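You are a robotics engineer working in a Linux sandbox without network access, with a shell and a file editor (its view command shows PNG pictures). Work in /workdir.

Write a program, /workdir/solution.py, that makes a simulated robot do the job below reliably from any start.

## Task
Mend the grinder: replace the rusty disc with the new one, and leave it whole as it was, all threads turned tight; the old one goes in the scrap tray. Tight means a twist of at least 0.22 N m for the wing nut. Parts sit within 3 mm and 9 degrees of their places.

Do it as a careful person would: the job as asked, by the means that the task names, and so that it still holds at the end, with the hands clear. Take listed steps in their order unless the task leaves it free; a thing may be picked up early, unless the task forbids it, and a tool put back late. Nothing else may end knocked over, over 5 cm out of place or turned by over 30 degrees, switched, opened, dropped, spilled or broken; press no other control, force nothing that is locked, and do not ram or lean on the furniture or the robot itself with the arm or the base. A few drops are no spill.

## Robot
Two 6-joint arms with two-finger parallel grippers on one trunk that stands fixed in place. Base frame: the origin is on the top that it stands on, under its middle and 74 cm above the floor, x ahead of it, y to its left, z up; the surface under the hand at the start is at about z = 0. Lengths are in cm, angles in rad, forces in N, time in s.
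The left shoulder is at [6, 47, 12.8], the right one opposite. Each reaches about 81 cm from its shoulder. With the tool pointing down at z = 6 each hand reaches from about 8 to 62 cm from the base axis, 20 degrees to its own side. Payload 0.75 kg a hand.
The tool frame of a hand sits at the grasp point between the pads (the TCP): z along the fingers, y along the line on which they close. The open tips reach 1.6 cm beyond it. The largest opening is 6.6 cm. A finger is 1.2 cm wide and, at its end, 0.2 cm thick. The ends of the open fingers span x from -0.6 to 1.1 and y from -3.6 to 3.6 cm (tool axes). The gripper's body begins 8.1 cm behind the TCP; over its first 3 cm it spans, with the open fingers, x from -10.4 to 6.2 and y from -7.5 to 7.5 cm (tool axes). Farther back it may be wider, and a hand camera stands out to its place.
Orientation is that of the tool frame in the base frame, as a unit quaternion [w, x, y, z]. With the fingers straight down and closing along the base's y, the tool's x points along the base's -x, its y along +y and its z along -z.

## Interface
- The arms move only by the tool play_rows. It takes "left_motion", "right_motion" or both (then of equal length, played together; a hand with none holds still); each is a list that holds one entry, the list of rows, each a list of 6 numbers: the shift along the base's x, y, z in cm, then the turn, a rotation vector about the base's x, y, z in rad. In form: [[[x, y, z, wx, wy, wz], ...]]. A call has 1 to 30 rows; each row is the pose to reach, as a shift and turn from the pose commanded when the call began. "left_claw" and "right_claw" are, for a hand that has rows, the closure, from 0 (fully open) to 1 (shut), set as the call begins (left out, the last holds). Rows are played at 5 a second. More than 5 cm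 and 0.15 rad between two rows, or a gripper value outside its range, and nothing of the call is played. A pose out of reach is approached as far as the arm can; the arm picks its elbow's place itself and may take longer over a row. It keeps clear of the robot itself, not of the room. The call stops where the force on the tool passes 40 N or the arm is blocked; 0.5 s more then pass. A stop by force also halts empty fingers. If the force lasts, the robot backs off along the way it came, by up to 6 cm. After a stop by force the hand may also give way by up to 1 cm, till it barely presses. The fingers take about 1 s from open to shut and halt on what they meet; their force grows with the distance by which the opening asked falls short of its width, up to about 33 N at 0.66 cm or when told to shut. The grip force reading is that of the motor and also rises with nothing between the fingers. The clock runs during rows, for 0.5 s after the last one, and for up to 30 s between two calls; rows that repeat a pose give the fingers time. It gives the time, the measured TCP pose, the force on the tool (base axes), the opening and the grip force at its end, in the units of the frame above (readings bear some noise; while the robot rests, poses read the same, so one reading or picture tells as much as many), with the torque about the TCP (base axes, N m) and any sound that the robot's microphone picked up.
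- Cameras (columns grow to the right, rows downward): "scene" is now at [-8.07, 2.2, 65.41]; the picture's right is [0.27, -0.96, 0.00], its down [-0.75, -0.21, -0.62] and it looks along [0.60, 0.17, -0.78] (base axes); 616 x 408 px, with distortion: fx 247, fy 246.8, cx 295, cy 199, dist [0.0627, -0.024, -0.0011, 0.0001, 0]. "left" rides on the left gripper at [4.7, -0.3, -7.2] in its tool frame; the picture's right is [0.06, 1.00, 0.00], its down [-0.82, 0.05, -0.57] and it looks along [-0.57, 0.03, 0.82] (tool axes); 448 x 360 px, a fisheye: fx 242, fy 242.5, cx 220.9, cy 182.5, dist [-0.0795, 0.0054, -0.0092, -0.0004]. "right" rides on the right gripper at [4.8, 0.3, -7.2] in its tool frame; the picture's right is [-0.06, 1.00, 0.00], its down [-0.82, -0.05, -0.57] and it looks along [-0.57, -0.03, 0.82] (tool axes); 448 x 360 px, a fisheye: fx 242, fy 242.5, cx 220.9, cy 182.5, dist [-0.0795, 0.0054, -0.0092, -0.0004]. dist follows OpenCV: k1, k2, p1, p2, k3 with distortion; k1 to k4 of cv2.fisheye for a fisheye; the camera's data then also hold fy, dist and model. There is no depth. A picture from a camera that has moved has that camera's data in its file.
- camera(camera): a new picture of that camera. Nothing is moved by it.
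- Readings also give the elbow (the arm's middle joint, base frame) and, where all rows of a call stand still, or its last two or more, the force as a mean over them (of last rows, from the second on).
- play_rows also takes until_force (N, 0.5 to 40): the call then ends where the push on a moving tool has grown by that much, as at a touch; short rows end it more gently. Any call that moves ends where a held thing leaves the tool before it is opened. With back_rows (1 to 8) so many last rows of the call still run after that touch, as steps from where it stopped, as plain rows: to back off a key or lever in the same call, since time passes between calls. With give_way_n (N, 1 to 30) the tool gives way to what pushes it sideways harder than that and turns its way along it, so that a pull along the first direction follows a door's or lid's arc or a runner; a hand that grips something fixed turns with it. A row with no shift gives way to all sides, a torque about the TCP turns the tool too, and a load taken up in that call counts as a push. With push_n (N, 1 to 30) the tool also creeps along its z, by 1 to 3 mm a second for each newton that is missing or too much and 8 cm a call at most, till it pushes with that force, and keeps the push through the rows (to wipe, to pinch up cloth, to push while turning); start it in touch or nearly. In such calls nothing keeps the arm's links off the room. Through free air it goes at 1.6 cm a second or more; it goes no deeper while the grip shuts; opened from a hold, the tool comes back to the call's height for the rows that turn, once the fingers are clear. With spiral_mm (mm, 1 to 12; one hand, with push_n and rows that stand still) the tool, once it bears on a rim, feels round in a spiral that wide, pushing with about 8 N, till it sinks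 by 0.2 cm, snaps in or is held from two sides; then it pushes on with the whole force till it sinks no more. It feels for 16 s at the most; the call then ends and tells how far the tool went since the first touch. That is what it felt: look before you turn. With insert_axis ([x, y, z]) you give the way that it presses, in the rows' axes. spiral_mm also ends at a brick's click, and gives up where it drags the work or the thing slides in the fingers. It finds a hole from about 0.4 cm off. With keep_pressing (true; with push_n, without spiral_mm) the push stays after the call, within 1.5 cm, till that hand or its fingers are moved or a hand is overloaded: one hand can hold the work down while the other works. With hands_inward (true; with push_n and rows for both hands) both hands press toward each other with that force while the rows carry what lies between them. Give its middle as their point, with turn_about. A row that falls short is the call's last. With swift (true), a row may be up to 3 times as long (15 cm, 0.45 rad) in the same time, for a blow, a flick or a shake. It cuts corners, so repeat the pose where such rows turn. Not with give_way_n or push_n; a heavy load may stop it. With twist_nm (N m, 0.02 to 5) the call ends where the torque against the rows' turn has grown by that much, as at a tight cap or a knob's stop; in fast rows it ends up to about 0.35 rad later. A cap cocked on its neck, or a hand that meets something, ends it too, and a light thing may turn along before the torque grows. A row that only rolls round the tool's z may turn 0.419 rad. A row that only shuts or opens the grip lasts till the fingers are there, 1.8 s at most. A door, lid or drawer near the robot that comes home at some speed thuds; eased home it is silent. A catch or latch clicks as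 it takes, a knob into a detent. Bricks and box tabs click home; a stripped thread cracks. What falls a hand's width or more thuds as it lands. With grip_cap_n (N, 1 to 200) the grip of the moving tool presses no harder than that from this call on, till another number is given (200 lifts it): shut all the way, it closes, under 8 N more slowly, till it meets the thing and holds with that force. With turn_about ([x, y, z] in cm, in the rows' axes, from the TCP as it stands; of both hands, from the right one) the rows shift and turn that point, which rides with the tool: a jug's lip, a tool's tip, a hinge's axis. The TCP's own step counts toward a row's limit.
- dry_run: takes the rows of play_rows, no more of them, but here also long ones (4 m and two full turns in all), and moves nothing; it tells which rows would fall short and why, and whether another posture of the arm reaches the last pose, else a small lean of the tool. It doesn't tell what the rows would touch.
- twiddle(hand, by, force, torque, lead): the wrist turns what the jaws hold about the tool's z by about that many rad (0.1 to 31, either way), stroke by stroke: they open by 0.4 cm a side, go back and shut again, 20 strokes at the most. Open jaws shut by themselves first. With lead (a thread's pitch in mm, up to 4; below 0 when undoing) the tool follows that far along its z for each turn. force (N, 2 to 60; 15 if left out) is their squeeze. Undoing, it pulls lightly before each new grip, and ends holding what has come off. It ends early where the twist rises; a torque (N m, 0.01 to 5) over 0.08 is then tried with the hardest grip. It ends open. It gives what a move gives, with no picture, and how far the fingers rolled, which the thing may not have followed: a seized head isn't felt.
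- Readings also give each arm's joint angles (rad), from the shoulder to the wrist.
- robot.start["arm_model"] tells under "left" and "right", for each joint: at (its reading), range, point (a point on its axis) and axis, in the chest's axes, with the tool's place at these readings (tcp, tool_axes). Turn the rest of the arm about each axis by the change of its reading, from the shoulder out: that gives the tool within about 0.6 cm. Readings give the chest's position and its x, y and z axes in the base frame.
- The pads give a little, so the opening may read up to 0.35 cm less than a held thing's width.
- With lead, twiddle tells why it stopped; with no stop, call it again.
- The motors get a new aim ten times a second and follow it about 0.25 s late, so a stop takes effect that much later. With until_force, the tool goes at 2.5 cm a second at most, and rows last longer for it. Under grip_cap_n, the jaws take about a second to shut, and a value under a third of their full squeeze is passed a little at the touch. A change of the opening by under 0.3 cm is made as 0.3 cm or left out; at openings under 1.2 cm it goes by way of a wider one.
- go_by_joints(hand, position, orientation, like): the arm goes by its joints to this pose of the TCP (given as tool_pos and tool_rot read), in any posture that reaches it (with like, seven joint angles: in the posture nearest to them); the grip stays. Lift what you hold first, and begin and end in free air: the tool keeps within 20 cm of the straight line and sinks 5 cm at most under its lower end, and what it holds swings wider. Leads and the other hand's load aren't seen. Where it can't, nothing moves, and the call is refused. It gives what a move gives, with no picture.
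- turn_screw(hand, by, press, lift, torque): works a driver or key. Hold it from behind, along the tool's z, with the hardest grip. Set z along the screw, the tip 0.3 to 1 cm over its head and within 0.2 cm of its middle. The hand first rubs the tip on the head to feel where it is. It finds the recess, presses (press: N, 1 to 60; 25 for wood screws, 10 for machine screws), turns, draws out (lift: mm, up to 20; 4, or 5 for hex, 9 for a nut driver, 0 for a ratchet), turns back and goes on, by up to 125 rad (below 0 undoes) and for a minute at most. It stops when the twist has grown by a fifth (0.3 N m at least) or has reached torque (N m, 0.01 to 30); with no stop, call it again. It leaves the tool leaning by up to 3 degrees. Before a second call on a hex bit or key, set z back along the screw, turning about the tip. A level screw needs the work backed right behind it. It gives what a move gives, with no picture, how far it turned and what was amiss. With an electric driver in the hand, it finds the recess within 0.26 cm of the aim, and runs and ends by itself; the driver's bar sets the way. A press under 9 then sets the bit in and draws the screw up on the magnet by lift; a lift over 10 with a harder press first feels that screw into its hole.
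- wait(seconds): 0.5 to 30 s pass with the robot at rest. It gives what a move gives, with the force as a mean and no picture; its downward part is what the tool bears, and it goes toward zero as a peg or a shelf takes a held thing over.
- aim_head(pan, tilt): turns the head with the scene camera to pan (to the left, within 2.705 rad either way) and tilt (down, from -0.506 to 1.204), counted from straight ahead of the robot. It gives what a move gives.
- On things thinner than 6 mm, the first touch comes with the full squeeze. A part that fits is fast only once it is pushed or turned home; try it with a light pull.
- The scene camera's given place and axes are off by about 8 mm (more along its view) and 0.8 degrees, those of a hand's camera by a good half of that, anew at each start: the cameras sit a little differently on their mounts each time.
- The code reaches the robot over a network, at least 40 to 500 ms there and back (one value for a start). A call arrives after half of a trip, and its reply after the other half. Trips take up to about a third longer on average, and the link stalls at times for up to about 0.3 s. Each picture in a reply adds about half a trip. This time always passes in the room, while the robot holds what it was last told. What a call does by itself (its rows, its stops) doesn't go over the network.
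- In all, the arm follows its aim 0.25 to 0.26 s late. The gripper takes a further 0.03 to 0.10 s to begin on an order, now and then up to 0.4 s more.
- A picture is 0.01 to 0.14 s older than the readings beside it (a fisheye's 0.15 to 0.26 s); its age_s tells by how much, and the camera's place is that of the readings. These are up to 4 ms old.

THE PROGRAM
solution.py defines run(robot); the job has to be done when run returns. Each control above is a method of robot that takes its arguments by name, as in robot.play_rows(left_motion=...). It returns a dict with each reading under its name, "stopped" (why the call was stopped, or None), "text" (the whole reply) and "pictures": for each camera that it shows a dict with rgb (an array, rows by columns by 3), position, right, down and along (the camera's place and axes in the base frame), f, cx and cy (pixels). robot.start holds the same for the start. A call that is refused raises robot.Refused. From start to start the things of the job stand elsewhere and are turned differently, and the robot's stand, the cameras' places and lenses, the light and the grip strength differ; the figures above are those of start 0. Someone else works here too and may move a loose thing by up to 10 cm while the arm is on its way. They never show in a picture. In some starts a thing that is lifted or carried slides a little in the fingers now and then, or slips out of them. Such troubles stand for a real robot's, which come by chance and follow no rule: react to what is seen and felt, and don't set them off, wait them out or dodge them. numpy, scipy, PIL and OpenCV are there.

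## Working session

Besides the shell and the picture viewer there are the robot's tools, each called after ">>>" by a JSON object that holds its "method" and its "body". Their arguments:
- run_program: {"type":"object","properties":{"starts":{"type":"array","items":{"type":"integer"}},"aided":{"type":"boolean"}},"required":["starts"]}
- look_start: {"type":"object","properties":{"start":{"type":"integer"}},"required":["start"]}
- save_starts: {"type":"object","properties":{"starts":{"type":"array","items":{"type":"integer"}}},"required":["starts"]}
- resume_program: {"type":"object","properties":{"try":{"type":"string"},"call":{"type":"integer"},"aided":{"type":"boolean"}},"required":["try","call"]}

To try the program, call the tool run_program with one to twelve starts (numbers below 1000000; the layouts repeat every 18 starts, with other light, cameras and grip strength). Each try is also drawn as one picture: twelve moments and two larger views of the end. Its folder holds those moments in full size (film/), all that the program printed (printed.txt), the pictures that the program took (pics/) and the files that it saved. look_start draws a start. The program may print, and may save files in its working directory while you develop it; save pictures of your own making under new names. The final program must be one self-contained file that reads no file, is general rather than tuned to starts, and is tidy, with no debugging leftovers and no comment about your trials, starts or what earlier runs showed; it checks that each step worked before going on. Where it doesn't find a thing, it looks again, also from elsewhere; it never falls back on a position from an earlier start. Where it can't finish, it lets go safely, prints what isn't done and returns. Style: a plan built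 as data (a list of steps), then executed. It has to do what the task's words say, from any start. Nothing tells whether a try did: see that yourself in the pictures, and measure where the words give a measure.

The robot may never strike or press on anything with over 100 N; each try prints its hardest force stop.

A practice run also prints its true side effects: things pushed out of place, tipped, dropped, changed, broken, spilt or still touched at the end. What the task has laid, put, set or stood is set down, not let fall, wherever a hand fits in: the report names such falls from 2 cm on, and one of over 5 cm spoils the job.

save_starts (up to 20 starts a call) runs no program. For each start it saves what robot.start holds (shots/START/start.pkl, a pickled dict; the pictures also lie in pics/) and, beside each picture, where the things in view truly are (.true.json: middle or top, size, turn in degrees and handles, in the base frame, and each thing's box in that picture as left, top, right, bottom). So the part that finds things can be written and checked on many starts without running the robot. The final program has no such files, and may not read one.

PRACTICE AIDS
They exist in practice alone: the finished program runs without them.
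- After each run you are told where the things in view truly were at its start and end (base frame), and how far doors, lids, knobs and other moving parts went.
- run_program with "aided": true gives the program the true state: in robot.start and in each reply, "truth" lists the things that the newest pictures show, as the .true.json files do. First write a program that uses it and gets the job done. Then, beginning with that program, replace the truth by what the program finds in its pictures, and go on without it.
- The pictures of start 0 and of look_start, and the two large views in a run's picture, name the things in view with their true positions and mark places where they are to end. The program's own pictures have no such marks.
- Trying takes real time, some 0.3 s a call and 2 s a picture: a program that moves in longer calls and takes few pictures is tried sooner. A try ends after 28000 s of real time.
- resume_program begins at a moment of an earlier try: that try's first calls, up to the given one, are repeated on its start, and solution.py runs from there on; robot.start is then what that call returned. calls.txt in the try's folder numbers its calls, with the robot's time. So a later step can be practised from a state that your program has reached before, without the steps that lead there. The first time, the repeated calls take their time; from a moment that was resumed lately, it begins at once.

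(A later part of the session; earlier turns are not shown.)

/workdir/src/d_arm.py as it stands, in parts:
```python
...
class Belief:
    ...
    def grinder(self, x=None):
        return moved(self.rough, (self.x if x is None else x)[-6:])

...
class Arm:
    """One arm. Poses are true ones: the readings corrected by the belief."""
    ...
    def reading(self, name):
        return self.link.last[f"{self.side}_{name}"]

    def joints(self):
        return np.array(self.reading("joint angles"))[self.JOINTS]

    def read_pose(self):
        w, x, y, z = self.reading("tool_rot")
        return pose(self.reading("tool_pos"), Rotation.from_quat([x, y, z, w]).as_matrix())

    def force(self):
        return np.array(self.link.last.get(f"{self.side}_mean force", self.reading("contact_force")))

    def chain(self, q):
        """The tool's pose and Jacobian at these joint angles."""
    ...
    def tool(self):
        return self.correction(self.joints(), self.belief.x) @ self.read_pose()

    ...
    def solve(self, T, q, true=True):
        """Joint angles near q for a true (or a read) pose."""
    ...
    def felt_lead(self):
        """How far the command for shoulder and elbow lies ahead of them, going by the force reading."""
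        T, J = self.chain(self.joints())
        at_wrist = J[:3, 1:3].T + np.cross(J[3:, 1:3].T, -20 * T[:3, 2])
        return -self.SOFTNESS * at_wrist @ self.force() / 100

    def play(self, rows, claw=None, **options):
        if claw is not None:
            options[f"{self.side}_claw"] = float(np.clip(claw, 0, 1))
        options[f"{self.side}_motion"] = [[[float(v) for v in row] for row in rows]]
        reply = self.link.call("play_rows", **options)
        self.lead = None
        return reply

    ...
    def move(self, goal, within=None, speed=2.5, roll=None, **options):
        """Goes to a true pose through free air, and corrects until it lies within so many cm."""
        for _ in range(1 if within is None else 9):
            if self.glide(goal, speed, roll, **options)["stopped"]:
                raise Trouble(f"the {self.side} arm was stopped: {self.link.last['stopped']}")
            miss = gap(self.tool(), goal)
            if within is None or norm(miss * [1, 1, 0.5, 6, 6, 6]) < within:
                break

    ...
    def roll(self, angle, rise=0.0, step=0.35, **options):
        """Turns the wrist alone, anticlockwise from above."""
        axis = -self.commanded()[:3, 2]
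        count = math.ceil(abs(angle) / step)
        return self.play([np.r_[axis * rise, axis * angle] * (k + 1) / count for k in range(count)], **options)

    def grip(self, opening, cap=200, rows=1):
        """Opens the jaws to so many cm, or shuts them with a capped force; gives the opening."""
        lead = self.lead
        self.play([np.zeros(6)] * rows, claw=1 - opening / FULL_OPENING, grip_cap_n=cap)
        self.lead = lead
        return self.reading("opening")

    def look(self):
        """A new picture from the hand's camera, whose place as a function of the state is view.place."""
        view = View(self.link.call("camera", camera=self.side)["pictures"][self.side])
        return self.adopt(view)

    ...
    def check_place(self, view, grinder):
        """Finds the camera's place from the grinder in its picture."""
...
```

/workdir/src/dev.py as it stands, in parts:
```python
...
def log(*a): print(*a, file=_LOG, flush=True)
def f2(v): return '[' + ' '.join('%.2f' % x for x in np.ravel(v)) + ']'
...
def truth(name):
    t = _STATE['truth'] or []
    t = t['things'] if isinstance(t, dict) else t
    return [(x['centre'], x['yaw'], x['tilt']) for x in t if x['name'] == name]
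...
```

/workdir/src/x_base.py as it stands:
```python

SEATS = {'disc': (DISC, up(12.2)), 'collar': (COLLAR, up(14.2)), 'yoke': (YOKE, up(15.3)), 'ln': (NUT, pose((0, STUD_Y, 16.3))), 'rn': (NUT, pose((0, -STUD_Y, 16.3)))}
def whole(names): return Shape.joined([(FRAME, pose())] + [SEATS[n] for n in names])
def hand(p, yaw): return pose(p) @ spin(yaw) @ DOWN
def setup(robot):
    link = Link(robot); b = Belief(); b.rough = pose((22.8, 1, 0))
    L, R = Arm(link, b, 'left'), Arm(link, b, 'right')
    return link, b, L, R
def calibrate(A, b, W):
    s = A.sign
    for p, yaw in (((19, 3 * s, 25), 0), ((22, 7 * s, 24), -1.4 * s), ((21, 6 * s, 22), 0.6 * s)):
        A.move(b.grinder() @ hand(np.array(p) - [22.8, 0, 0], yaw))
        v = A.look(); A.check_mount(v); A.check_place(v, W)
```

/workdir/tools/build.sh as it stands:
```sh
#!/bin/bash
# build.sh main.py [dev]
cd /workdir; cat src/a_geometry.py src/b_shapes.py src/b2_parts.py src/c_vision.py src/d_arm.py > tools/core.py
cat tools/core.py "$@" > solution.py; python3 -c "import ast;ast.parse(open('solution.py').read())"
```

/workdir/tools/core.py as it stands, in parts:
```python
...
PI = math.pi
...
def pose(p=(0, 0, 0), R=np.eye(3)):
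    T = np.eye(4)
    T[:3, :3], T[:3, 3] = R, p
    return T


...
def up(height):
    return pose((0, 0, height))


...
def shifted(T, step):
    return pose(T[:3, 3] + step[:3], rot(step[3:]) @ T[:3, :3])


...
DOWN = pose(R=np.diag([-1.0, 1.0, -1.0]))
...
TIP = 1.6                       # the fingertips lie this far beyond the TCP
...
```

```bash
cd /workdir && cut -c1-330 runs/008_start0/log.txt | sed -n 12,200p
```

```text
   fit fingers score 0.98 n 164 strain 0.2 step [0.01 -0.00 -0.01 -0.09 0.09 -0.06] sd [0.01 0.01 0.02 0.22 0.19 0.13] 
   fit joined score 0.64 n 922 strain 0.2 step [0.01 -0.04 0.04 -0.06 -0.05 0.04] sd [0.02 0.02 0.02 0.07 0.09 0.06] [23.45 0.41 0.03] lean 0.1 hd -1
#8 t24 play r n25 [1.77 -0.17 -0.60 0.11 -0.04 2.16]  -> [23.36 -5.81 20.78] lean 2.2 hd 89 F [-1.80 -2.80 -2.20] Tz 0.0 op 6.59 gf 0.1  
#9 t25 play r n1 [0.00 0.00 0.00 0.00 0.00 0.00] {'grip_cap_n': 200, 'right_claw': 0.3} -> [23.36 -5.78 20.81] lean 2.2 hd 89 F [-1.20 -2.63 -2.02] Tz 0.0 op 4.61 gf 0.1  
#10 t27 play r n6 [-0.05 -0.08 -1.57 0.02 -0.02 0.00]  -> [23.34 -5.76 19.33] lean 0.4 hd 89 F [0.50 0.80 0.00] Tz 0.0 op 4.61 gf 0.1  
#11 camera right
   fit joined score 0.63 n 908 strain 0.6 step [-0.02 0.09 -0.02 0.05 -0.03 0.08] sd [0.02 0.01 0.01 0.05 0.06 0.05] [23.42 0.54 -0.02] lean 0.1 hd -1
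#12 t30 play r n7 [0.03 0.11 -1.53 0.00 -0.00 -0.00]  -> [23.40 -5.70 17.81] lean 0.0 hd 90 F [1.10 3.80 1.40] Tz -0.01 op 4.61 gf 0.1  
#13 t31 play r n1 [0.00 0.00 0.00 0.00 0.00 0.00] {'grip_cap_n': 30, 'right_claw': 1.0} -> [23.37 -5.80 17.79] lean 0.1 hd 90 F [0.50 0.51 -0.15] Tz -0.01 op 2.18 gf 32.9  
[([22.8, 7.2, 17.3], -90.0, 0), ([22.8, -5.2, 17.3], -90.0, 0)] [ 1.17  0.3   1.32  0.05  1.51 -0.4 ]
#14 t33 play r n1 [0.00 0.00 0.00 0.00 0.00 0.00] {'grip_cap_n': 200, 'right_claw': 0.3} -> [23.43 -5.71 17.78] lean 0.1 hd 90 F [1.37 2.66 0.99] Tz 0.02 op 4.58 gf 0.1  
#15 t35 play r n9 [0.00 -0.00 0.00 -0.13 0.12 -3.14]  -> [20.18 -4.37 18.18] lean 1.3 hd -84 F [-6.70 8.30 0.40] Tz 0.36 op 4.51 gf 0.1  
#16 t37 play r n1 [0.00 0.00 0.00 0.00 0.00 0.00] {'grip_cap_n': 30, 'right_claw': 1.0} -> [22.58 -5.07 18.25] lean 0.4 hd -89 F [-2.29 5.89 -2.03] Tz 0.12 op 0.0 gf 23.1  
#17 t42 play r n21 [0.00 -0.00 0.06 0.12 -0.19 3.13]  -> [24.64 -6.86 18.19] lean 1.6 hd 88 F [2.00 -9.50 7.20] Tz -0.05 op 0.0 gf 23.1  
STROKE 0 [([22.2, 7.0, 17.3], -81.0, 0), ([24.2, -5.2, 17.3], 13.0, 0)] [ 1.14  0.27  1.37  0.05  1.47 -0.4 ]
#18 t43 play r n4 [0.00 0.00 1.20 0.00 0.00 0.00]  -> [24.40 -6.67 18.81] lean 1.5 hd 88 F [-0.20 -11.60 -1.60] Tz -0.01 op 0.0 gf 23.1  
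  lifted 0.6252576388439408 [([22.2, 7.0, 17.3], -81.0, 0), ([24.2, -5.2, 17.3], 13.0, 0)] [([20.4, 0.5, 8.6], -81.0, 0)]
#19 camera right
#20 t46 play r n6 [-0.16 -0.34 4.09 0.02 -0.01 0.01]  -> [23.29 -5.84 22.78] lean 3.7 hd 90 F [1.00 2.90 0.40] Tz 0.01 op 0.0 gf 23.3  
#21 camera right
[([22.2, 7.0, 17.3], -81.0, 0), ([24.2, -5.2, 17.3], 10.0, 0)]
#22 t50 play r n16 [-1.14 -21.81 6.03 -0.09 0.08 -1.55]  -> [21.96 -28.02 30.11] lean 2.9 hd 0 F [-1.10 -0.70 -1.70] Tz -0.03 op 0.0 gf 23.1  
#23 camera right
#24 t54 play l n15 [-2.25 -24.72 -3.39 0.01 0.00 -0.01]  -> [19.81 3.53 24.59] lean 0.3 hd -1 F [-2.50 5.30 -3.30] Tz -0.02 op 6.59 gf 0.1  
#25 camera left
   fit fingers score 0.94 n 153 strain 1.6 step [0.24 0.32 0.13 0.66 0.22 0.07] sd [0.01 0.01 0.03 0.33 0.27 0.20] 
   fit FRAME score 0.50 n 598 strain 3.9 step [0.03 -0.05 0.41 -1.22 -0.19 9.33] sd [0.02 0.02 0.03 0.13 0.12 0.10] [23.45 0.44 0.39] lean 1.2 hd 9
#26 t59 play l n16 [2.18 4.10 -0.32 -0.02 -0.01 -1.23]  -> [21.60 7.80 23.85] lean 1.4 hd -79 F [-0.20 0.50 -0.60] Tz 0.01 op 6.59 gf 0.1  
#27 camera left
   fit fingers score 0.97 n 153 strain 0.5 step [0.01 0.01 -0.01 0.31 0.09 0.13] sd [0.01 0.01 0.02 0.30 0.25 0.18] 
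   fit FRAME score 0.45 n 654 strain 15.9 step [-0.80 0.18 -0.11 -0.08 0.26 0.02] sd [0.02 0.02 0.03 0.11 0.10 0.09] [22.02 0.89 -0.11] lean 0.3 hd 1
#28 t65 play l n23 [-1.26 -0.94 -2.08 0.02 0.02 2.00]  -> [20.35 6.76 22.01] lean 2.2 hd 38 F [-0.40 -0.10 -0.90] Tz -0.01 op 6.59 gf 0.0  
#29 camera left
   fit fingers score 0.94 n 153 strain 0.8 step [0.02 0.03 -0.01 0.06 0.15 0.10] sd [0.01 0.01 0.02 0.24 0.21 0.16] 
   fit FRAME score 0.42 n 544 strain 1.5 step [-0.07 0.09 0.07 0.01 0.06 0.19] sd [0.03 0.02 0.03 0.12 0.13 0.09] [22.22 0.83 0.16] lean 0.1 hd 4
#30 t72 play l n25 [1.65 0.28 -0.89 -0.01 0.00 -2.16]  -> [21.59 7.01 21.31] lean 1.6 hd -86 F [0.20 1.70 -0.30] Tz 0.03 op 6.59 gf 0.0  
#31 t73 play l n1 [0.00 0.00 0.00 0.00 0.00 0.00] {'grip_cap_n': 200, 'left_claw': 0.3} -> [21.59 7.01 21.32] lean 1.6 hd -86 F [-1.49 3.65 -2.01] Tz -0.01 op 4.61 gf 0.0  
#32 t75 play l n6 [0.22 0.11 -1.75 -0.02 -0.02 -0.01]  -> [21.84 6.87 19.24] lean 0.6 hd -87 F [1.40 -3.60 0.50] Tz 0.0 op 4.61 gf 0.2  
#33 t77 play l n5 [0.04 0.09 -0.00 0.01 -0.01 0.01]  -> [21.98 7.11 19.50] lean 0.6 hd -86 F [0.40 0.70 -0.50] Tz -0.01 op 4.61 gf 0.0  
#34 t79 play l n5 [-0.10 -0.15 0.00 -0.01 0.00 -0.00]  -> [21.98 6.96 19.60] lean 0.1 hd -86 F [0.70 0.80 1.10] Tz -0.01 op 4.61 gf 0.1  
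#35 camera left
   fit joined score 0.59 n 908 strain 3.2 step [-0.17 0.01 -0.05 0.14 -0.14 -0.06] sd [0.02 0.02 0.01 0.05 0.06 0.05] [22.09 0.76 0.05] lean 0.2 hd 4
#36 t82 play l n8 [-0.22 -0.12 -1.54 0.00 -0.00 -0.00]  -> [21.88 6.91 17.83] lean 0.4 hd -86 F [0.40 -1.50 -0.50] Tz -0.01 op 4.61 gf 0.2  
#37 t83 play l n5 [-0.03 0.00 -0.00 0.00 0.00 -0.00]  -> [21.82 6.92 18.15] lean 0.3 hd -86 F [0.20 -0.30 1.30] Tz 0.01 op 4.61 gf 0.0  
#38 t85 play l n1 [0.00 0.00 0.00 0.00 0.00 0.00] {'grip_cap_n': 30, 'left_claw': 1.0} -> [21.93 6.96 18.13] lean 0.1 hd -86 F [0.84 -1.00 1.78] Tz -0.01 op 1.28 gf 32.9  
#39 t147 twid l n1 [0.00 0.00 0.00 0.00 0.00 0.00] {'hand': 'left', 'by': -3.0, 'lead': -1.25} -> [22.14 6.79 18.71] lean 0.6 hd -35 F [0.68 -1.56 0.52] Tz -0.01 op 6.59 gf 0.1  {'fingers rolled': -3.002, 'strokes': 4}
time_s: 146.7
left_tool_pos: [22.48, 6.79, 18.84]
left_tool_rot: [0.007, 0.254, 0.967, -0.001]
left_contact_force: [0.4, -3.3, 1.5]
left_mean force: [0.68, -1.56, 0.52]
left_ft_torque: [0.14, 0.01, -0.01]
left_opening: 6.59
left_finger_force: 0.1
left_joint angles: [1.187, 0.255, 0.0, 1.368, -0.01, 1.511, 0.672]
left_elbow: [11.0, 34.7, 40.3]
right_tool_pos: [21.19, -27.47, 30.2]
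right_tool_rot: [
[([22.2, 7.0, 17.3], -5.0, 0), ([24.2, -5.2, 17.3], 10.0, 0)]
#40 t178 twid l n1 [0.00 0.00 0.00 0.00 0.00 0.00] {'hand': 'left', 'by': -3.0, 'lead': -1.25} -> [22.09 7.05 18.66] lean 1.3 hd 16 F [-0.69 1.48 -1.09] Tz 0.0 op 4.16 gf 0.1  {'fingers rolled': -3.002, 'strokes': 3}
time_s: 178.1
left_tool_pos: [22.43, 7.05, 18.78]
left_tool_rot: [0.009, -0.187, 0.982, 0.002]
left_contact_force: [-0.2, 2.1, -0.5]
left_mean force: [-0.69, 1.48, -1.09]
left_ft_torque: [-0.11, -0.08, 0.0]
left_opening: 4.16
left_finger_force: 0.1
left_joint angles: [1.189, 0.251, 0.0, 1.374, -0.017, 1.517, 1.566]
left_elbow: [10.89, 34.72, 40.38]
right_tool_pos: [21.18, -27.47, 30.21]
right_tool
[([22.2, 7.0, 17.4], 174.0, 0), ([24.2, -5.2, 17.3], 10.0, 0)]
#41 camera left
cpu 2.8813377350000002
belief [0.58 0.23 -0.11 0.03 0.71 -4.69 0.22 -0.13 -0.39 0.23 0.01 0.05 0.56 0.40 0.05 0.01 0.01 -0.01 0.00 0.01] [1.15 0.16 -0.05 -3.10 0.41 -2.65 0.12 -0.04 -0.41 0.21 0.74 0.02 -0.21 0.34 0.00 0.00 0.00 0.00 0.00 -0.00] [22.22 0.72 0.10] lean 0.1 hd 4
```

View /workdir/runs/008_start0/film.png

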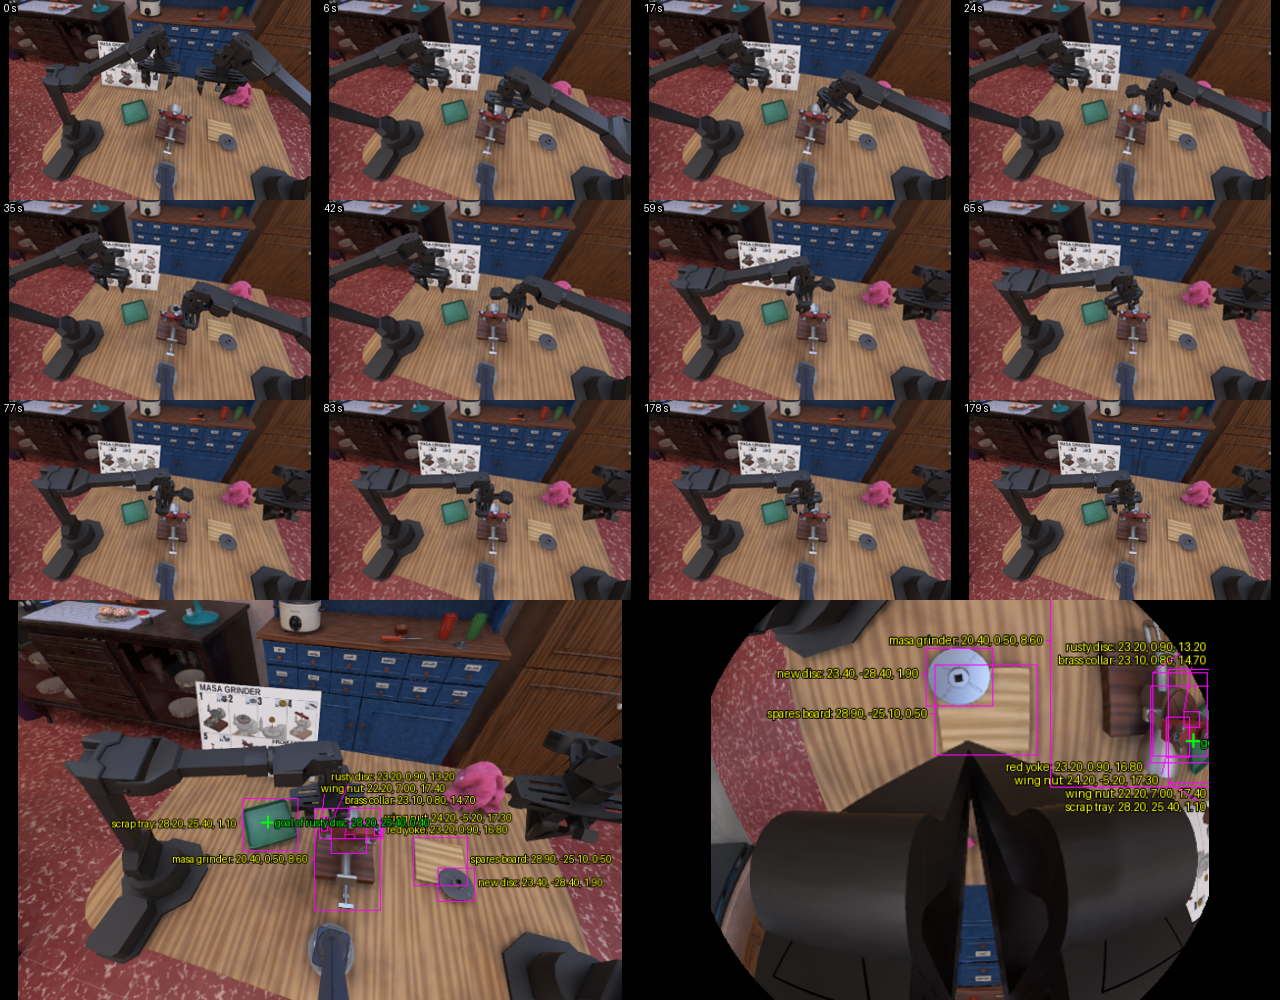

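```bash
cd /workdir && sed -i 's/miss \* \[1, 1, 0.5, 6, 6, 6\]/miss * [1, 1, 0.8, 6, 6, 6]/' src/d_arm.py && cat > src/x2.py <<'EOF'
def take_nut(A, b, W, key, yaw, rise=0, roll=None):
    N = b.grinder() @ SEATS[key][1]
    A.move(N @ hand((0, 0, 5), yaw), roll=roll); A.grip(5)
    g = N @ hand((0, 0, TIP + 0.35 + rise), yaw)
    A.move(up(1.5) @ g, 0.15, 1); A.check_place(A.look(), W)
    N = b.grinder() @ SEATS[key][1]
    g = N @ hand((0, 0, TIP + 0.35 + rise), yaw)
    A.move(g, 0.12, 0.5)
    return g
def unscrew(A):
    for k in range(14):
        A.grip(0, 30)
        A.roll(PI, 0.06, 0.35 if k else 0.15)
        log('STROKE', k, truth('wing nut'), A.joints())
        z0 = A.tool()[2, 3]
        if k >= 1:
            A.play([[0, 0, 0.4 * i, 0, 0, 0] for i in (1, 2, 3, 3)])
            log('  lifted', A.tool()[2, 3] - z0, truth('wing nut'), truth('masa grinder'))
            if A.tool()[2, 3] - z0 > 0.4: break
            A.play([[0, 0, -0.4 * i, 0, 0, 0] for i in (1, 2, 3, 3)])
        A.grip(5); A.roll(-PI); log(truth('wing nut'))
def run(robot):
    link, b, L, R = setup(robot); W = whole(SEATS)
    L.move(hand((22, 28, 28), 0))
    calibrate(R, b, W)
    g = take_nut(R, b, W, 'rn', -PI / 2, roll=2.7)
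    log(truth('wing nut'), R.joints())
    unscrew(R)
    R.look()
    R.move(up(3) @ R.tool()); R.look(); log(truth('wing nut'))
    R.move(hand((22, -28, 28), 0)); R.look()
EOF
tools/build.sh src/x_base.py src/x2.py src/dev.py
```

```text
(no output)
```

>>> {"method": "run_program", "body": {"starts": [0], "aided": true}}

```text
start 0: the program crashed; ended at 77 s after 38 calls; force stops 0; side effects: none; picture: runs/009_start0/film.png
truly, at the start (base frame, cm): new disc middle [23.4, -28.4, 1.9], turned 97.0 degrees; brass collar middle [22.8, 1.0, 14.7], turned -90.0 degrees; red yoke middle [22.8, 1.0, 16.8], turned -90.0 degrees; wing nut middle [22.8, 7.2, 17.3], turned -90.0 degrees; wing nut middle [22.8, -5.2, 17.3], turned -90.0 degrees; rusty disc middle [22.8, 1.0, 13.2], turned -90.0 degrees; mill scrap top [28.2, 25.4, 0.4], turned -57.0 degrees; masa grinder middle [20.0, 1.0, 8.6], turned -90.0 degrees; spares board middle [28.9, -25.1, 0.5], turned -88.0 degrees; scrap tray middle [28.2, 25.4, 1.1], turned -57.0 degrees
truly, at the end (base frame, cm): new disc middle [23.4, -28.4, 1.9], turned 97.0 degrees; brass collar middle [23.3, 0.1, 14.7], turned -97.0 degrees; red yoke middle [23.3, 0.2, 16.8], turned -96.0 degrees; wing nut middle [23.9, 6.4, 17.3], turned -96.0 degrees; wing nut middle [22.6, -5.9, 17.5], turned 127.0 degrees; rusty disc middle [23.3, 0.2, 13.2], turned -96.0 degrees; mill scrap top [28.2, 25.4, 0.4], turned -57.0 degrees; masa grinder middle [20.4, 0.5, 8.6], turned -96.0 degrees; spares board middle [28.9, -25.1, 0.5], turned -88.0 degrees; scrap tray middle [28.2, 25.4, 1.1], turned -57.0 degrees; masa grinder leaflet middle [56.8, 38.2, 13.3], turned -83.0 degrees
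Traceback (most recent call last):
  File "solution.py", line 761, in run
    try: _run(robot)
         ~~~~^^^^^^^
  File "solution.py", line 708, in run
    R.move(up(3) @ R.tool()); R.look(); log(truth('wing nut'))
    ~~~~~~^^^^^^^^^^^^^^^^^^
  File "solution.py", line 587, in move
    if self.glide(goal, speed, roll, **options)["stopped"]:
       ~~~~~~~~~~^^^^^^^^^^^^^^^^^^^^^^^^^^^^^^
  File "solution.py", line 554, in glide
    raise Trouble(f"the {self.side} hand cannot reach {np.round(goal[:3, 3], 1)}")
<run_path>.Trouble: the right hand cannot reach [23.9 -6.  23.4]
```

```bash
cd /workdir; cut -c1-230 runs/009_start0/log.txt | sed -n 14,200p | sed "s/{'grip_cap_n'/{/; s/'right_claw'//"
```

```text
#8 t21 play r n13 [1.76 -0.13 -0.17 -0.03 0.02 -0.98]  -> [23.32 -5.68 21.28] lean 1.0 hd -90 F [1.30 3.80 2.40] Tz 0.05 op 6.59 gf 0.1  
#9 t22 play r n1 [0.00 0.00 0.00 0.00 0.00 0.00] {: 200, : 0.24} -> [23.33 -5.67 21.25] lean 1.0 hd -91 F [2.18 4.32 2.03] Tz 0.03 op 4.99 gf 0.0  
#10 t24 play r n6 [0.10 0.10 -1.56 0.02 0.01 -0.00]  -> [23.36 -5.69 19.58] lean 0.3 hd -91 F [1.40 2.00 1.10] Tz 0.0 op 4.99 gf 0.0  
#11 t26 play r n5 [-0.01 -0.06 0.00 -0.00 0.01 0.00]  -> [23.32 -5.84 19.65] lean 0.3 hd -91 F [-0.80 -1.30 -1.10] Tz 0.0 op 4.99 gf 0.1  
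#12 camera right
   fit joined score 0.67 n 730 strain 0.8 step [-0.02 0.00 -0.03 0.05 -0.12 0.12] sd [0.01 0.02 0.01 0.07 0.05 0.06] [23.40 0.44 -0.02] lean 0.1 hd -1
#13 t29 play r n7 [-0.02 0.04 -1.53 0.00 -0.00 -0.00]  -> [23.34 -5.86 18.05] lean 0.4 hd -91 F [0.40 -0.10 -0.50] Tz -0.01 op 4.99 gf 0.0  
#14 t31 play r n5 [-0.08 -0.01 -0.00 -0.00 -0.00 0.00]  -> [23.35 -5.81 18.12] lean 0.1 hd -91 F [-0.10 -0.20 -2.10] Tz 0.0 op 4.99 gf 0.0  
#15 t33 play r n5 [-0.07 -0.02 -0.00 -0.00 0.00 0.00]  -> [23.30 -5.75 18.47] lean 0.0 hd -91 F [-0.70 -1.30 0.10] Tz 0.0 op 4.99 gf 0.0  
#16 t34 play r n5 [0.06 0.12 0.00 0.01 -0.00 0.00]  -> [23.34 -5.58 18.38] lean 0.5 hd -91 F [1.70 2.60 1.60] Tz 0.02 op 4.99 gf 0.1  
#17 t36 play r n5 [0.00 -0.08 0.00 -0.00 0.00 -0.00]  -> [23.22 -5.86 18.16] lean 0.4 hd -91 F [-0.20 -1.00 -0.90] Tz 0.03 op 4.99 gf 0.0  
#18 t38 play r n5 [0.07 0.05 0.00 0.00 -0.00 -0.00]  -> [23.32 -5.70 18.29] lean 0.2 hd -91 F [-1.10 -2.80 -0.90] Tz -0.04 op 4.99 gf 0.0  
[([22.8, 7.2, 17.3], -90.0, 0), ([22.8, -5.2, 17.3], -90.0, 0)] [1.17 0.3  1.31 0.05 1.52 2.75]
#19 t40 play r n1 [0.00 0.00 0.00 0.00 0.00 0.00] {: 30, : 1.0} -> [23.35 -5.68 18.29] lean 0.2 hd -91 F [-0.28 -0.77 0.62] Tz -0.03 op 1.28 gf 32.6  
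#20 t45 play r n21 [0.00 -0.00 0.06 0.13 -0.09 3.14]  -> [23.36 -5.70 18.35] lean 2.1 hd 88 F [-0.50 -0.50 0.40] Tz -0.07 op 1.28 gf 33.0  
STROKE 0 [([22.8, 7.2, 17.3], -90.0, 0), ([22.8, -5.2, 17.4], 88.0, 0)] [ 1.17  0.33  1.26  0.05  1.58 -0.38]
#21 t46 play r n1 [0.00 0.00 0.00 0.00 0.00 0.00] {: 200, : 0.24} -> [23.35 -5.70 18.35] lean 2.2 hd 89 F [-0.17 -0.38 -0.12] Tz -0.03 op 4.99 gf 0.0  
#22 t49 play r n9 [0.00 0.00 0.00 -0.18 -0.03 -3.14]  -> [23.22 -5.81 18.42] lean 4.4 hd -91 F [-2.50 -4.40 -3.30] Tz 0.01 op 4.99 gf 0.0  
[([22.8, 7.2, 17.3], -90.0, 0), ([22.8, -5.2, 17.4], 88.0, 0)]
#23 t50 play r n1 [0.00 0.00 0.00 0.00 0.00 0.00] {: 30, : 1.0} -> [23.37 -5.84 18.44] lean 4.3 hd -91 F [-1.67 -3.60 -0.54] Tz -0.03 op 1.28 gf 32.7  
#24 t53 play r n9 [0.00 0.00 0.06 0.23 0.16 3.13]  -> [23.41 -5.53 18.52] lean 6.7 hd 88 F [0.30 1.30 -0.30] Tz -0.05 op 1.22 gf 32.9  
STROKE 1 [([22.8, 7.2, 17.3], -90.0, 0), ([22.8, -5.2, 17.4], -114.0, 0)] [ 1.17  0.4   1.16  0.05  1.69 -0.38]
#25 t54 play r n4 [0.00 0.00 1.20 0.00 0.00 0.00]  -> [23.35 -5.66 18.56] lean 8.2 hd 88 F [-2.20 -2.70 -14.30] Tz -0.03 op 1.22 gf 32.5  
  lifted 0.03657011356638051 [([22.8, 7.1, 17.3], -91.0, 0), ([22.7, -5.3, 17.4], -114.0, 0)] [([19.9, 0.9, 8.6], -91.0, 0)]
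#26 t56 play r n4 [0.00 0.00 -1.20 0.00 0.00 0.00]  -> [23.34 -5.67 18.54] lean 7.4 hd 88 F [1.30 3.70 7.50] Tz -0.04 op 1.22 gf 33.3  
#27 t57 play r n1 [0.00 0.00 0.00 0.00 0.00 0.00] {: 200, : 0.24} -> [23.35 -5.67 18.54] lean 7.5 hd 89 F [0.39 1.45 1.89] Tz 0.02 op 5.02 gf 0.1  
#28 t60 play r n9 [0.00 0.00 0.00 -0.30 -0.34 -3.11]  -> [23.23 -5.81 18.60] lean 11.4 hd -91 F [-3.40 -7.30 -1.60] Tz -0.02 op 5.02 gf 0.0  
[([22.8, 7.1, 17.3], -91.0, 0), ([22.7, -5.3, 17.4], -114.0, 0)]
#29 t62 play r n1 [0.00 0.00 0.00 0.00 0.00 0.00] {: 30, : 1.0} -> [23.35 -5.80 18.58] lean 11.4 hd -92 F [-2.08 -4.76 -0.75] Tz -0.03 op 1.22 gf 33.0  
#30 t64 play r n9 [0.01 0.01 0.06 0.38 0.52 3.07]  -> [23.39 -5.44 18.70] lean 13.8 hd 87 F [0.20 1.70 -0.30] Tz -0.05 op 1.22 gf 33.1  
STROKE 2 [([22.8, 7.1, 17.3], -91.0, 0), ([22.7, -5.3, 17.4], 64.0, 0)] [ 1.18  0.51  0.99  0.05  1.88 -0.38]
#31 t66 play r n4 [0.00 0.00 1.20 0.00 0.00 0.00]  -> [23.38 -5.46 18.77] lean 15.4 hd 88 F [-1.50 -2.70 -13.60] Tz -0.04 op 1.22 gf 32.8  
  lifted 0.07171869766118633 [([22.9, 7.0, 17.3], -91.0, 0), ([22.7, -5.4, 17.5], 65.0, 0)] [([19.9, 0.9, 8.6], -91.0, 0)]
#32 t67 play r n4 [0.00 0.00 -1.20 0.00 0.00 0.00]  -> [23.38 -5.47 18.77] lean 14.4 hd 88 F [2.80 7.70 9.90] Tz -0.06 op 1.22 gf 32.8  
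#33 t69 play r n1 [0.00 0.00 0.00 0.00 0.00 0.00] {: 200, : 0.24} -> [23.36 -5.55 18.61] lean 14.8 hd 88 F [1.49 3.72 3.19] Tz -0.03 op 5.02 gf 0.1  
#34 t71 play r n9 [0.00 0.00 0.00 -0.46 -0.72 -3.02]  -> [23.25 -5.72 18.60] lean 19.1 hd -92 F [-4.20 -7.70 -2.60] Tz -0.06 op 5.02 gf 0.0  
[([22.9, 7.0, 17.3], -91.0, 0), ([22.7, -5.4, 17.5], 65.0, 0)]
#35 t73 play r n1 [0.00 0.00 0.00 0.00 0.00 0.00] {: 30, : 1.0} -> [23.41 -5.70 18.62] lean 19.3 hd -93 F [-1.87 -4.57 -0.46] Tz -0.03 op 1.22 gf 32.6  
#36 t75 play r n9 [0.01 0.02 0.06 0.53 0.92 2.96]  -> [23.95 -5.94 19.00] lean 21.5 hd 23 F [1.40 4.00 4.50] Tz -0.02 op 0.0 gf 25.5 stopped in row 6 (right hand): the held thing left the tool; the commanded pose is now the measur
STROKE 3 [([23.9, 6.4, 17.3], -96.0, 0), ([22.6, -5.9, 17.5], 127.0, 0)] [1.15 0.62 0.82 0.07 2.07 0.77]
#37 t77 play r n4 [0.00 0.00 1.20 0.00 0.00 0.00]  -> [23.91 -6.04 20.38] lean 21.2 hd 23 F [-3.90 -6.70 -2.60] Tz 0.02 op 0.0 gf 25.3  
  lifted 1.3810981078426643 [([23.9, 6.4, 17.3], -96.0, 0), ([22.6, -5.9, 17.5], 127.0, 0)] [([20.4, 0.5, 8.6], -96.0, 0)]
#38 camera right
cpu 1.4807708339999999
belief [0.00 0.00 0.00 0.00 0.00 0.00 0.00 0.00 0.00 0.00 0.00 0.00 0.00 0.00 0.00 0.00 0.00 0.00 0.00 0.00] [0.17 0.29 -0.07 -3.01 0.21 0.89 0.19 -0.04 -0.36 0.20 0.74 -0.06 -0.35 0.34 0.00 0.00 0.00 0.00 0.00 -0.00] [23.39 0.44 
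```

```bash
cd /workdir && head -c 1500 runs/009_start0/calls.txt; echo; grep "^#36" runs/009_start0/log.txt | cut -c200-900; sed -n 1,40p runs/005_start0/solution.py | head -5; ls runs/005_start0; python3 - <<'EOF'
import pickle
s=pickle.load(open('shots/0/start.pkl','rb')); print(s['text']); print(s['arm_model']['right'])
for i in range(1,6):
    s=pickle.load(open(f'shots/{i}/start.pkl','rb')); print(s['right_tool_pos'],s['right_tool_rot'],s['right_contact_force'],s['left_tool_pos'],s['left_tool_rot'])
EOF
```

```text
1 3.1 s play_rows
2 5.9 s play_rows
3 6.2 s camera
4 11.1 s play_rows
5 11.4 s camera
6 17.3 s play_rows
7 17.5 s camera
8 21.3 s play_rows
9 22.5 s play_rows
10 24.5 s play_rows
11 26.3 s play_rows
12 26.6 s camera
13 29.1 s play_rows
14 30.9 s play_rows
15 32.7 s play_rows
16 34.5 s play_rows
17 36.3 s play_rows
18 38.0 s play_rows
19 39.6 s play_rows
20 44.6 s play_rows
21 46.0 s play_rows
22 48.6 s play_rows
23 50.2 s play_rows
24 52.7 s play_rows
25 54.3 s play_rows
26 55.9 s play_rows
27 57.3 s play_rows
28 59.9 s play_rows
29 61.5 s play_rows
30 64.0 s play_rows
31 65.6 s play_rows
32 67.2 s play_rows
33 68.6 s play_rows
34 71.2 s play_rows
35 72.7 s play_rows
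36 75.1 s play_rows
37 76.7 s play_rows
38 76.9 s camera

ommanded pose is now the measured one {'stopped in row 6 (right hand)': 'the held thing left the tool; the commanded pose is now the measured one'}
import numpy as np, cv2, json, pickle, time
from scipy.spatial.transform import Rotation as Rot
def quat2R(q): return Rot.from_quat([q[1],q[2],q[3],q[0]]).as_matrix()
def R2quat(R):
    q=Rot.from_matrix(R).as_quat(); return [float(q[3]),float(q[0]),float(q[1]),float(q[2])]
calls.txt
film
film.png
log.pkl
pics
printed.txt
solution.py
time_s: 0.0
left_tool_pos: [26.81, 10.7, 30.64]
left_tool_rot: [-0.004, 0.003, 1.0, 0.006]
left_contact_force: [0.0, 0.1, 0.2]
left_ft_torque: [-0.01, -0.02, -0.03]
left_opening: 6.59
left_finger_force: 0.0
left_joint angles: [1.049, 0.284, 0.0, 0.923, 0.002, 1.951, 1.044]
left_elbow: [13.0, 34.79, 39.91]
right_tool_pos: [26.79, -10.72, 30.63]
right_tool_rot: [-0.004, -0.002, 1.0, -0.007]
right_contact_force: [0.0, -0.2, 0.4]
right_ft_torque: [0.01, 0.0, -0.01]
right_opening: 6.59
right_finger_force: 0.1
right_joint angles: [1.051, 0.283, 0.0, 0.923, 0.002, 1.951, 1.045]
right_elbow: [12.99, -34.81, 39.91]
chest position: [0.02, -0.01, 12.81]
chest axes: [[1.0, 0.0, 0.0], [0.0, 1.0, 0.0], [0.0, 0.0, 1.0]]
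head pan, tilt: [0.271, 0.897]
{'at': [1.05016, 0.28344, 0.0, 0.92398, 0.0014, 1.9511, 1.04563], 'range': [[-3.05433, 3.05433], [-1.81514, 1.22173], [0.0, 0.0], [0.03491, 3.10669], [-3.05433, 3.05433], [-1.8326, 2.19911], [-3.05433, 3.05433]], 'point': [[6.0, -47.0, -4.8], [6.0, -47.0, 0.0], [6.0, -47.0, 0.0], [13.02, -34.76, 27.14], [22.32, -18.54, 34.25], [26.97, -10.44, 37.8], [26.87, -10.58, 27.33]], 'axis': [[0.0, 0.0, 1.0], [-0.8675, 0.4975, 0.0], [0.0, 0.0, 0.0], [-0.8675, 0.4975, 0.0], [0.465, 0.8108, 0.3554], [-0.8677, 0.4971, 0.0014], [-0.0096, -0.0141, -0.9999]], 'slides': [False, False, False, False, False, False, False], 'tcp': [26.79, -10.72, 17.83], 'tool_axes': [[-1.0, -0.0042, 0.0089], [-0.0043, 0.9999, -0.014], [-0.0088, -0.0141, -0.9999]]}
[26.31, -11.86, 30.65] [-0.004, -0.003, 1.0, -0.006] [-0.2, -0.2, -0.1] [26.95, 10.25, 30.72] [-0.004, 0.003, 1.0, 0.006]
[27.32, -9.32, 30.62] [-0.004, -0.003, 1.0, -0.007] [1.3, -0.2, -0.3] [26.64, 11.15, 30.67] [-0.004, 0.002, 1.0, 0.007]
[26.15, -12.34, 30.71] [-0.004, -0.003, 1.0, -0.004] [0.0, 0.2, -0.7] [26.05, 12.48, 30.66] [-0.004, 0.002, 1.0, 0.007]
[27.83, -7.89, 30.6] [-0.005, -0.002, 1.0, -0.006] [0.3, 0.0, -0.5] [26.59, 11.28, 30.66] [-0.004, 0.002, 1.0, 0.007]
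[26.8, -10.79, 30.67] [-0.003, -0.004, 1.0, -0.005] [0.2, 0.7, -0.4] [26.48, 11.55, 30.64] [-0.004, 0.002, 1.0, 0.007]
```

```bash
cd /workdir && cat > src/x3.py <<'EOF'
def run(robot):
    link, b, L, R = setup(robot); W = whole(SEATS)
    rec = []
    C = {A.side: pose(A.read_pose()[:3, 3], DOWN[:3, :3]) for A in (L, R)}
    play = Arm.play
    def tracked(self, rows, claw=None, **o):
        r = play(self, rows, claw, **o)
        C[self.side] = self.read_pose() if r['stopped'] else shifted(C[self.side], np.array(rows[-1], float))
        q = self.solve(self.read_pose(), self.joints(), true=False); qc = self.solve(C[self.side], q, true=False)
        J = self.chain(q)[1]
        rec.append(dict(side=self.side, q=q, qc=qc, felt=self.felt_lead(), J=J, F=self.force(), T=np.array(self.reading('ft_torque')), stopped=r['stopped'], C=C[self.side], read=self.read_pose()))
        log('      lead', f2((qc - q) * 1000), 'felt', f2(self.felt_lead() * 1000), 'rest', f2(((qc - q)[1:3] - self.felt_lead()) * 1000), 'lever', f2(J[2, 1:3]))
        return r
    Arm.play = tracked
    for p, yaw in (((22, 28, 28), 0), ((30, 28, 10), 0), ((30, 28, 12), 1), ((12, 25, 8), 0), ((12, 25, 9), -1), ((42, 15, 8), 0), ((42, 15, 9), 0), ((22, 28, 28), 0)):
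        L.move(hand(p, yaw))
    for p, yaw in (((22, -5, 24), 0), ((22, -5, 22), 1.5), ((22, -5, 23), 3), ((22, -5, 22), 0), ((22, 1, 22), -1.4), ((22, 7, 22), 0), ((20, -14, 22), 0), ((12, -25, 8), 0), ((42, -15, 9), 0), ((42, -15, 4), 0)):
        R.move(hand(p, yaw))
    for k in range(2):
        R.play([[0, 0, -0.3 * i, 0, 0, 0] for i in range(1, 16)], until_force=5 + 3 * k)
        R.play([np.zeros(6)] * 5)
        R.play([[0, 0, 0.5 * i, 0, 0, 0] for i in range(1, 5)])
        R.play([np.zeros(6)] * 5)
    R.play([[0, 0, -0.3 * i, 0, 0, 0] for i in range(1, 5)])
    R.play([np.zeros(6)] * 15, push_n=5)
    R.play([np.zeros(6)] * 5)
    R.play([[0, 0, 0.5 * i, 0, 0, 0] for i in range(1, 5)])
    R.play([np.zeros(6)] * 5)
    pickle.dump(rec, open('rec.pkl', 'wb'))
EOF
tools/build.sh src/x_base.py src/x3.py src/dev.py
```

```text
(no output)
```

>>> {"method": "run_program", "body": {"starts": [1]}}

```text
start 1: the program crashed; ended at 52 s after 14 calls; force stops 0; side effects: none; picture: runs/010_start1/film.png
truly, at the start (base frame, cm): new disc middle [21.1, -21.4, 1.7], turned -79.0 degrees; brass collar middle [22.8, 1.0, 14.7], turned -90.0 degrees; red yoke middle [22.8, 1.0, 16.8], turned -90.0 degrees; wing nut middle [22.8, 7.2, 17.3], turned -90.0 degrees; wing nut middle [22.8, -5.2, 17.3], turned -90.0 degrees; rusty disc middle [22.8, 1.0, 13.2], turned -90.0 degrees; mill scrap top [33.5, 27.0, 0.4], turned -77.0 degrees; masa grinder middle [20.0, 1.0, 8.6], turned -90.0 degrees; spares board middle [29.0, -27.9, 0.5], turned -83.0 degrees; scrap tray middle [33.5, 27.0, 1.1], turned -77.0 degrees
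truly, at the end (base frame, cm): new disc middle [21.1, -21.4, 1.7], turned -79.0 degrees; brass collar middle [22.8, 1.0, 14.7], turned -90.0 degrees; red yoke middle [22.8, 1.0, 16.8], turned -90.0 degrees; wing nut middle [22.8, 7.2, 17.3], turned -90.0 degrees; wing nut middle [22.8, -5.2, 17.3], turned -90.0 degrees; rusty disc middle [22.8, 1.0, 13.2], turned -90.0 degrees; mill scrap top [33.5, 27.0, 0.4], turned -77.0 degrees; masa grinder middle [20.0, 1.0, 8.6], turned -90.0 degrees; scrap tray middle [33.5, 27.0, 1.1], turned -77.0 degrees; spares board middle [29.0, -27.9, 0.5], turned -83.0 degrees; masa grinder leaflet middle [56.9, 39.7, 13.3], turned -97.0 degrees
Traceback (most recent call last):
  File "solution.py", line 759, in run
    try: _run(robot)
         ~~~~^^^^^^^
  File "solution.py", line 696, in run
    R.move(hand(p, yaw))
    ~~~~~~^^^^^^^^^^^^^^
  File "solution.py", line 587, in move
    if self.glide(goal, speed, roll, **options)["stopped"]:
       ~~~~~~~~~~^^^^^^^^^^^^^^^^^^^^^^^^^^^^^^
  File "solution.py", line 554, in glide
    raise Trouble(f"the {self.side} hand cannot reach {np.round(goal[:3, 3], 1)}")
<run_path>.Trouble: the right hand cannot reach [22.  7. 22.]
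```

```bash
cd /workdir; cut -c1-330 runs/010_start1/log.txt | sed "s/{'grip_cap_n'/{/; s/'right_claw'//; s/op 6.59 gf 0..//; s/play . n[0-9]* \[[^]]*\]//" | paste - - | sed 's/  */ /g'
```

```text
#1 t3 -> [21.94 28.23 28.37] lean 0.2 hd 0 F [-0.90 0.10 0.40] Tz 0.0 op 6.61 gf 0.0 	 lead [4.93 -2.73 15.20 -1.14 -23.12 8.69] felt [4.82 2.23] rest [-7.55 12.98] lever [-24.62 -29.57]
#2 t7 -> [29.53 28.22 9.83] lean 0.1 hd 0 F [-1.00 0.90 -1.60] Tz 0.0 op 6.61 gf 0.1 	 lead [-0.53 8.30 -8.38 1.30 -19.03 0.84] felt [-3.66 -8.83] rest [11.96 0.44] lever [-30.11 -26.80]
#3 t10 -> [29.95 28.07 11.98] lean 0.4 hd 57 F [0.70 -1.30 1.20] Tz -0.02 op 6.61 gf 0.1 	 lead [-0.41 13.98 -2.60 2.27 -17.26 6.41] felt [1.54 7.05] rest [12.45 -9.65] lever [-30.53 -27.76]
#4 t13 -> [12.31 24.95 8.44] lean 0.6 hd 0 F [-0.90 1.30 -0.30] Tz -0.01 op 6.61 gf 0.1 	 lead [-4.85 22.84 1.22 3.27 -27.60 -3.03] felt [2.42 -4.35] rest [20.42 5.56] lever [-22.93 -26.28]
#5 t17 -> [12.01 25.07 8.99] lean 0.4 hd -57 F [0.10 0.50 2.00] Tz -0.04 op 6.61 gf 0.1 	 lead [2.23 23.10 2.76 -4.76 -25.92 11.41] felt [7.67 6.73] rest [15.43 -3.97] lever [-22.73 -26.38]
#6 t21 -> [41.78 14.74 7.48] lean 0.5 hd -0 F [-1.30 1.60 -0.70] Tz 0.01 op 6.61 gf 0.1 	 lead [-0.57 5.20 -18.00 -1.48 -0.83 10.74] felt [-0.53 -5.51] rest [5.74 -12.49] lever [-48.18 -28.61]
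#7 t23 -> [41.82 15.10 8.69] lean 0.7 hd 0 F [-0.80 0.90 -1.70] Tz 0.02 op 6.61 gf 0.0 	 lead [-1.16 1.19 -15.57 -2.14 -5.99 4.32] felt [-9.14 -8.49] rest [10.33 -7.08] lever [-47.97 -28.68]
#8 t27 -> [22.46 27.96 28.68] lean 0.7 hd -0 F [-1.30 0.40 0.50] Tz 0.02 op 6.61 gf 0.1 	 lead [7.71 -0.08 20.30 -1.43 -20.02 12.46] felt [7.79 3.07] rest [-7.87 17.23] lever [-25.17 -29.72]
#9 t30 -> [21.90 -5.16 23.49] lean 0.7 hd -0 F [-1.20 -1.90 -0.30] Tz 0.01 op 6.61 gf 0.1 	 lead [-1.34 -8.09 -0.97 -0.35 -13.73 2.61] felt [7.85 0.05] rest [-15.94 -1.02] lever [-44.77 -29.47]
#10 t34 -> [21.93 -5.10 22.99] lean 2.0 hd 86 F [-0.30 -0.70 1.00] Tz 0.04 op 6.61 gf 0.1 	 lead [-0.28 0.46 7.39 -4.16 -17.76 7.15] felt [9.85 4.72] rest [-9.39 2.67] lever [-44.83 -29.61]
#11 t39 -> [22.11 -5.16 23.27] lean 1.6 hd 172 F [-1.40 -5.80 -3.50] Tz -0.02 op 6.61 gf 0.0 	 lead [1.86 -2.61 1.68 -0.87 -19.17 4.70] felt [3.16 -11.65] rest [-5.77 13.32] lever [-44.84 -29.46]
#12 t45 -> [21.97 -5.06 22.38] lean 1.1 hd 25 F [0.30 -0.30 2.50] Tz -0.01 op 6.61 gf 0.1 	 lead [2.23 -1.40 13.23 -3.20 -19.92 6.49] felt [17.14 10.89] rest [-18.54 2.34] lever [-44.89 -29.42]
#13 t48 -> [21.96 -4.86 22.42] lean 1.2 hd 0 F [1.00 1.50 0.90] Tz 0.02 op 6.61 gf 0.1 	 lead [-0.13 -9.01 2.56 -2.25 -10.42 6.38] felt [-1.68 3.16] rest [-7.33 -0.60] lever [-45.07 -30.14]
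#14 t52 -> [22.15 1.12 21.97] lean 1.8 hd -80 F [2.10 4.90 2.50] Tz 0.03 op 6.61 gf 0.1 	 lead [0.09 -25.40 31.46 2.48 -29.61 5.67] felt [-3.90 4.03] rest [-21.51 27.43] lever [-50.77 -28.37]
cpu 0.21807246599999996	belief [0.00 0.00 0.00 0.00 0.00 0.00 0.00 0.00 0.00 0.00 0.00 0.00 0.00 0.00 0.00 0.00 0.00 0.00 0.00 0.00] [0.00 0.00 0.00 0.00 0.00 0.00 0.00 0.00 0.00 0.00 0.00 0.00 0.00 0.00 0.00 0.00 0.00 0.00 0.00 0.00] [22.80 1.00 0.00] lean 0.0 hd -0
```

```bash
cd /workdir && sed -i 's/((22, 7, 22), 0), //' src/x3.py && tools/build.sh src/x_base.py src/x3.py src/dev.py
```

```text
(no output)
```

>>> {"method": "run_program", "body": {"starts": [1,2]}}

```text
start 1: the program ran to its end; ended at 93 s after 31 calls; force stops 0; side effects: none; picture: runs/011_start1/film.png
truly, at the start (base frame, cm): new disc middle [21.1, -21.4, 1.7], turned -79.0 degrees; brass collar middle [22.8, 1.0, 14.7], turned -90.0 degrees; red yoke middle [22.8, 1.0, 16.8], turned -90.0 degrees; wing nut middle [22.8, 7.2, 17.3], turned -90.0 degrees; wing nut middle [22.8, -5.2, 17.3], turned -90.0 degrees; rusty disc middle [22.8, 1.0, 13.2], turned -90.0 degrees; mill scrap top [33.5, 27.0, 0.4], turned -77.0 degrees; masa grinder middle [20.0, 1.0, 8.6], turned -90.0 degrees; spares board middle [29.0, -27.9, 0.5], turned -83.0 degrees; scrap tray middle [33.5, 27.0, 1.1], turned -77.0 degrees
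truly, at the end (base frame, cm): new disc middle [21.1, -21.4, 1.7], turned -79.0 degrees; brass collar middle [22.8, 1.0, 14.7], turned -90.0 degrees; red yoke middle [22.8, 1.0, 16.8], turned -90.0 degrees; wing nut middle [22.8, 7.2, 17.3], turned -90.0 degrees; wing nut middle [22.8, -5.2, 17.3], turned -90.0 degrees; rusty disc middle [22.8, 1.0, 13.2], turned -90.0 degrees; mill scrap top [33.5, 27.0, 0.4], turned -77.0 degrees; spares board middle [29.0, -27.9, 0.5], turned -83.0 degrees; masa grinder middle [20.0, 1.0, 8.6], turned -90.0 degrees; pink t-shirt middle [58.6, -37.6, 3.3], its own corners (two of the hem, then the upper outer ends) [[49.3, -39.8, 0.6], [57.9, -41.7, 0.2], [66.4, -44.7, 0.2], [54.7, -28.3, 0.1]], the middle of its top edge [67.5, -34.1, 1.5], 22% lying open; scrap tray middle [33.5, 27.0, 1.1], turned -77.0 degrees; masa grinder leaflet middle [56.9, 39.7, 13.3], turned -97.0 degrees

start 2: the program ran to its end; ended at 88 s after 31 calls; force stops 0; side effects: none; picture: runs/011_start2/film.png
truly, at the start (base frame, cm): new disc middle [28.3, -20.7, 1.9], turned 169.0 degrees; brass collar middle [22.8, 1.0, 14.7], turned -90.0 degrees; red yoke middle [22.8, 1.0, 16.8], turned -90.0 degrees; wing nut middle [22.8, 7.2, 17.3], turned -90.0 degrees; wing nut middle [22.8, -5.2, 17.3], turned -90.0 degrees; rusty disc middle [22.8, 1.0, 13.2], turned -90.0 degrees; mill scrap top [36.0, 30.2, 0.4], turned -55.0 degrees; masa grinder middle [20.0, 1.0, 8.6], turned -90.0 degrees; spares board middle [34.8, -21.2, 0.5], turned -104.0 degrees; scrap tray middle [36.0, 30.2, 1.1], turned -55.0 degrees
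truly, at the end (base frame, cm): new disc middle [28.3, -20.7, 1.9], turned 169.0 degrees; brass collar middle [22.8, 1.0, 14.7], turned -90.0 degrees; red yoke middle [22.8, 1.0, 16.8], turned -90.0 degrees; wing nut middle [22.8, 7.2, 17.3], turned -90.0 degrees; wing nut middle [22.8, -5.2, 17.3], turned -90.0 degrees; rusty disc middle [22.8, 1.0, 13.2], turned -90.0 degrees; mill scrap top [36.0, 30.2, 0.4], turned -55.0 degrees; spares board middle [34.8, -21.2, 0.5], turned -104.0 degrees; masa grinder middle [20.0, 1.0, 8.6], turned -90.0 degrees; pink t-shirt middle [58.6, -37.6, 3.3], its own corners (two of the hem, then the upper outer ends) [[49.3, -39.8, 0.6], [57.9, -41.7, 0.2], [66.4, -44.7, 0.2], [54.7, -28.3, 0.1]], the middle of its top edge [67.5, -34.1, 1.5], 22% lying open; scrap tray middle [36.0, 30.2, 1.1], turned -55.0 degrees; masa grinder leaflet middle [59.6, 41.3, 13.3], turned -90.0 degrees
```

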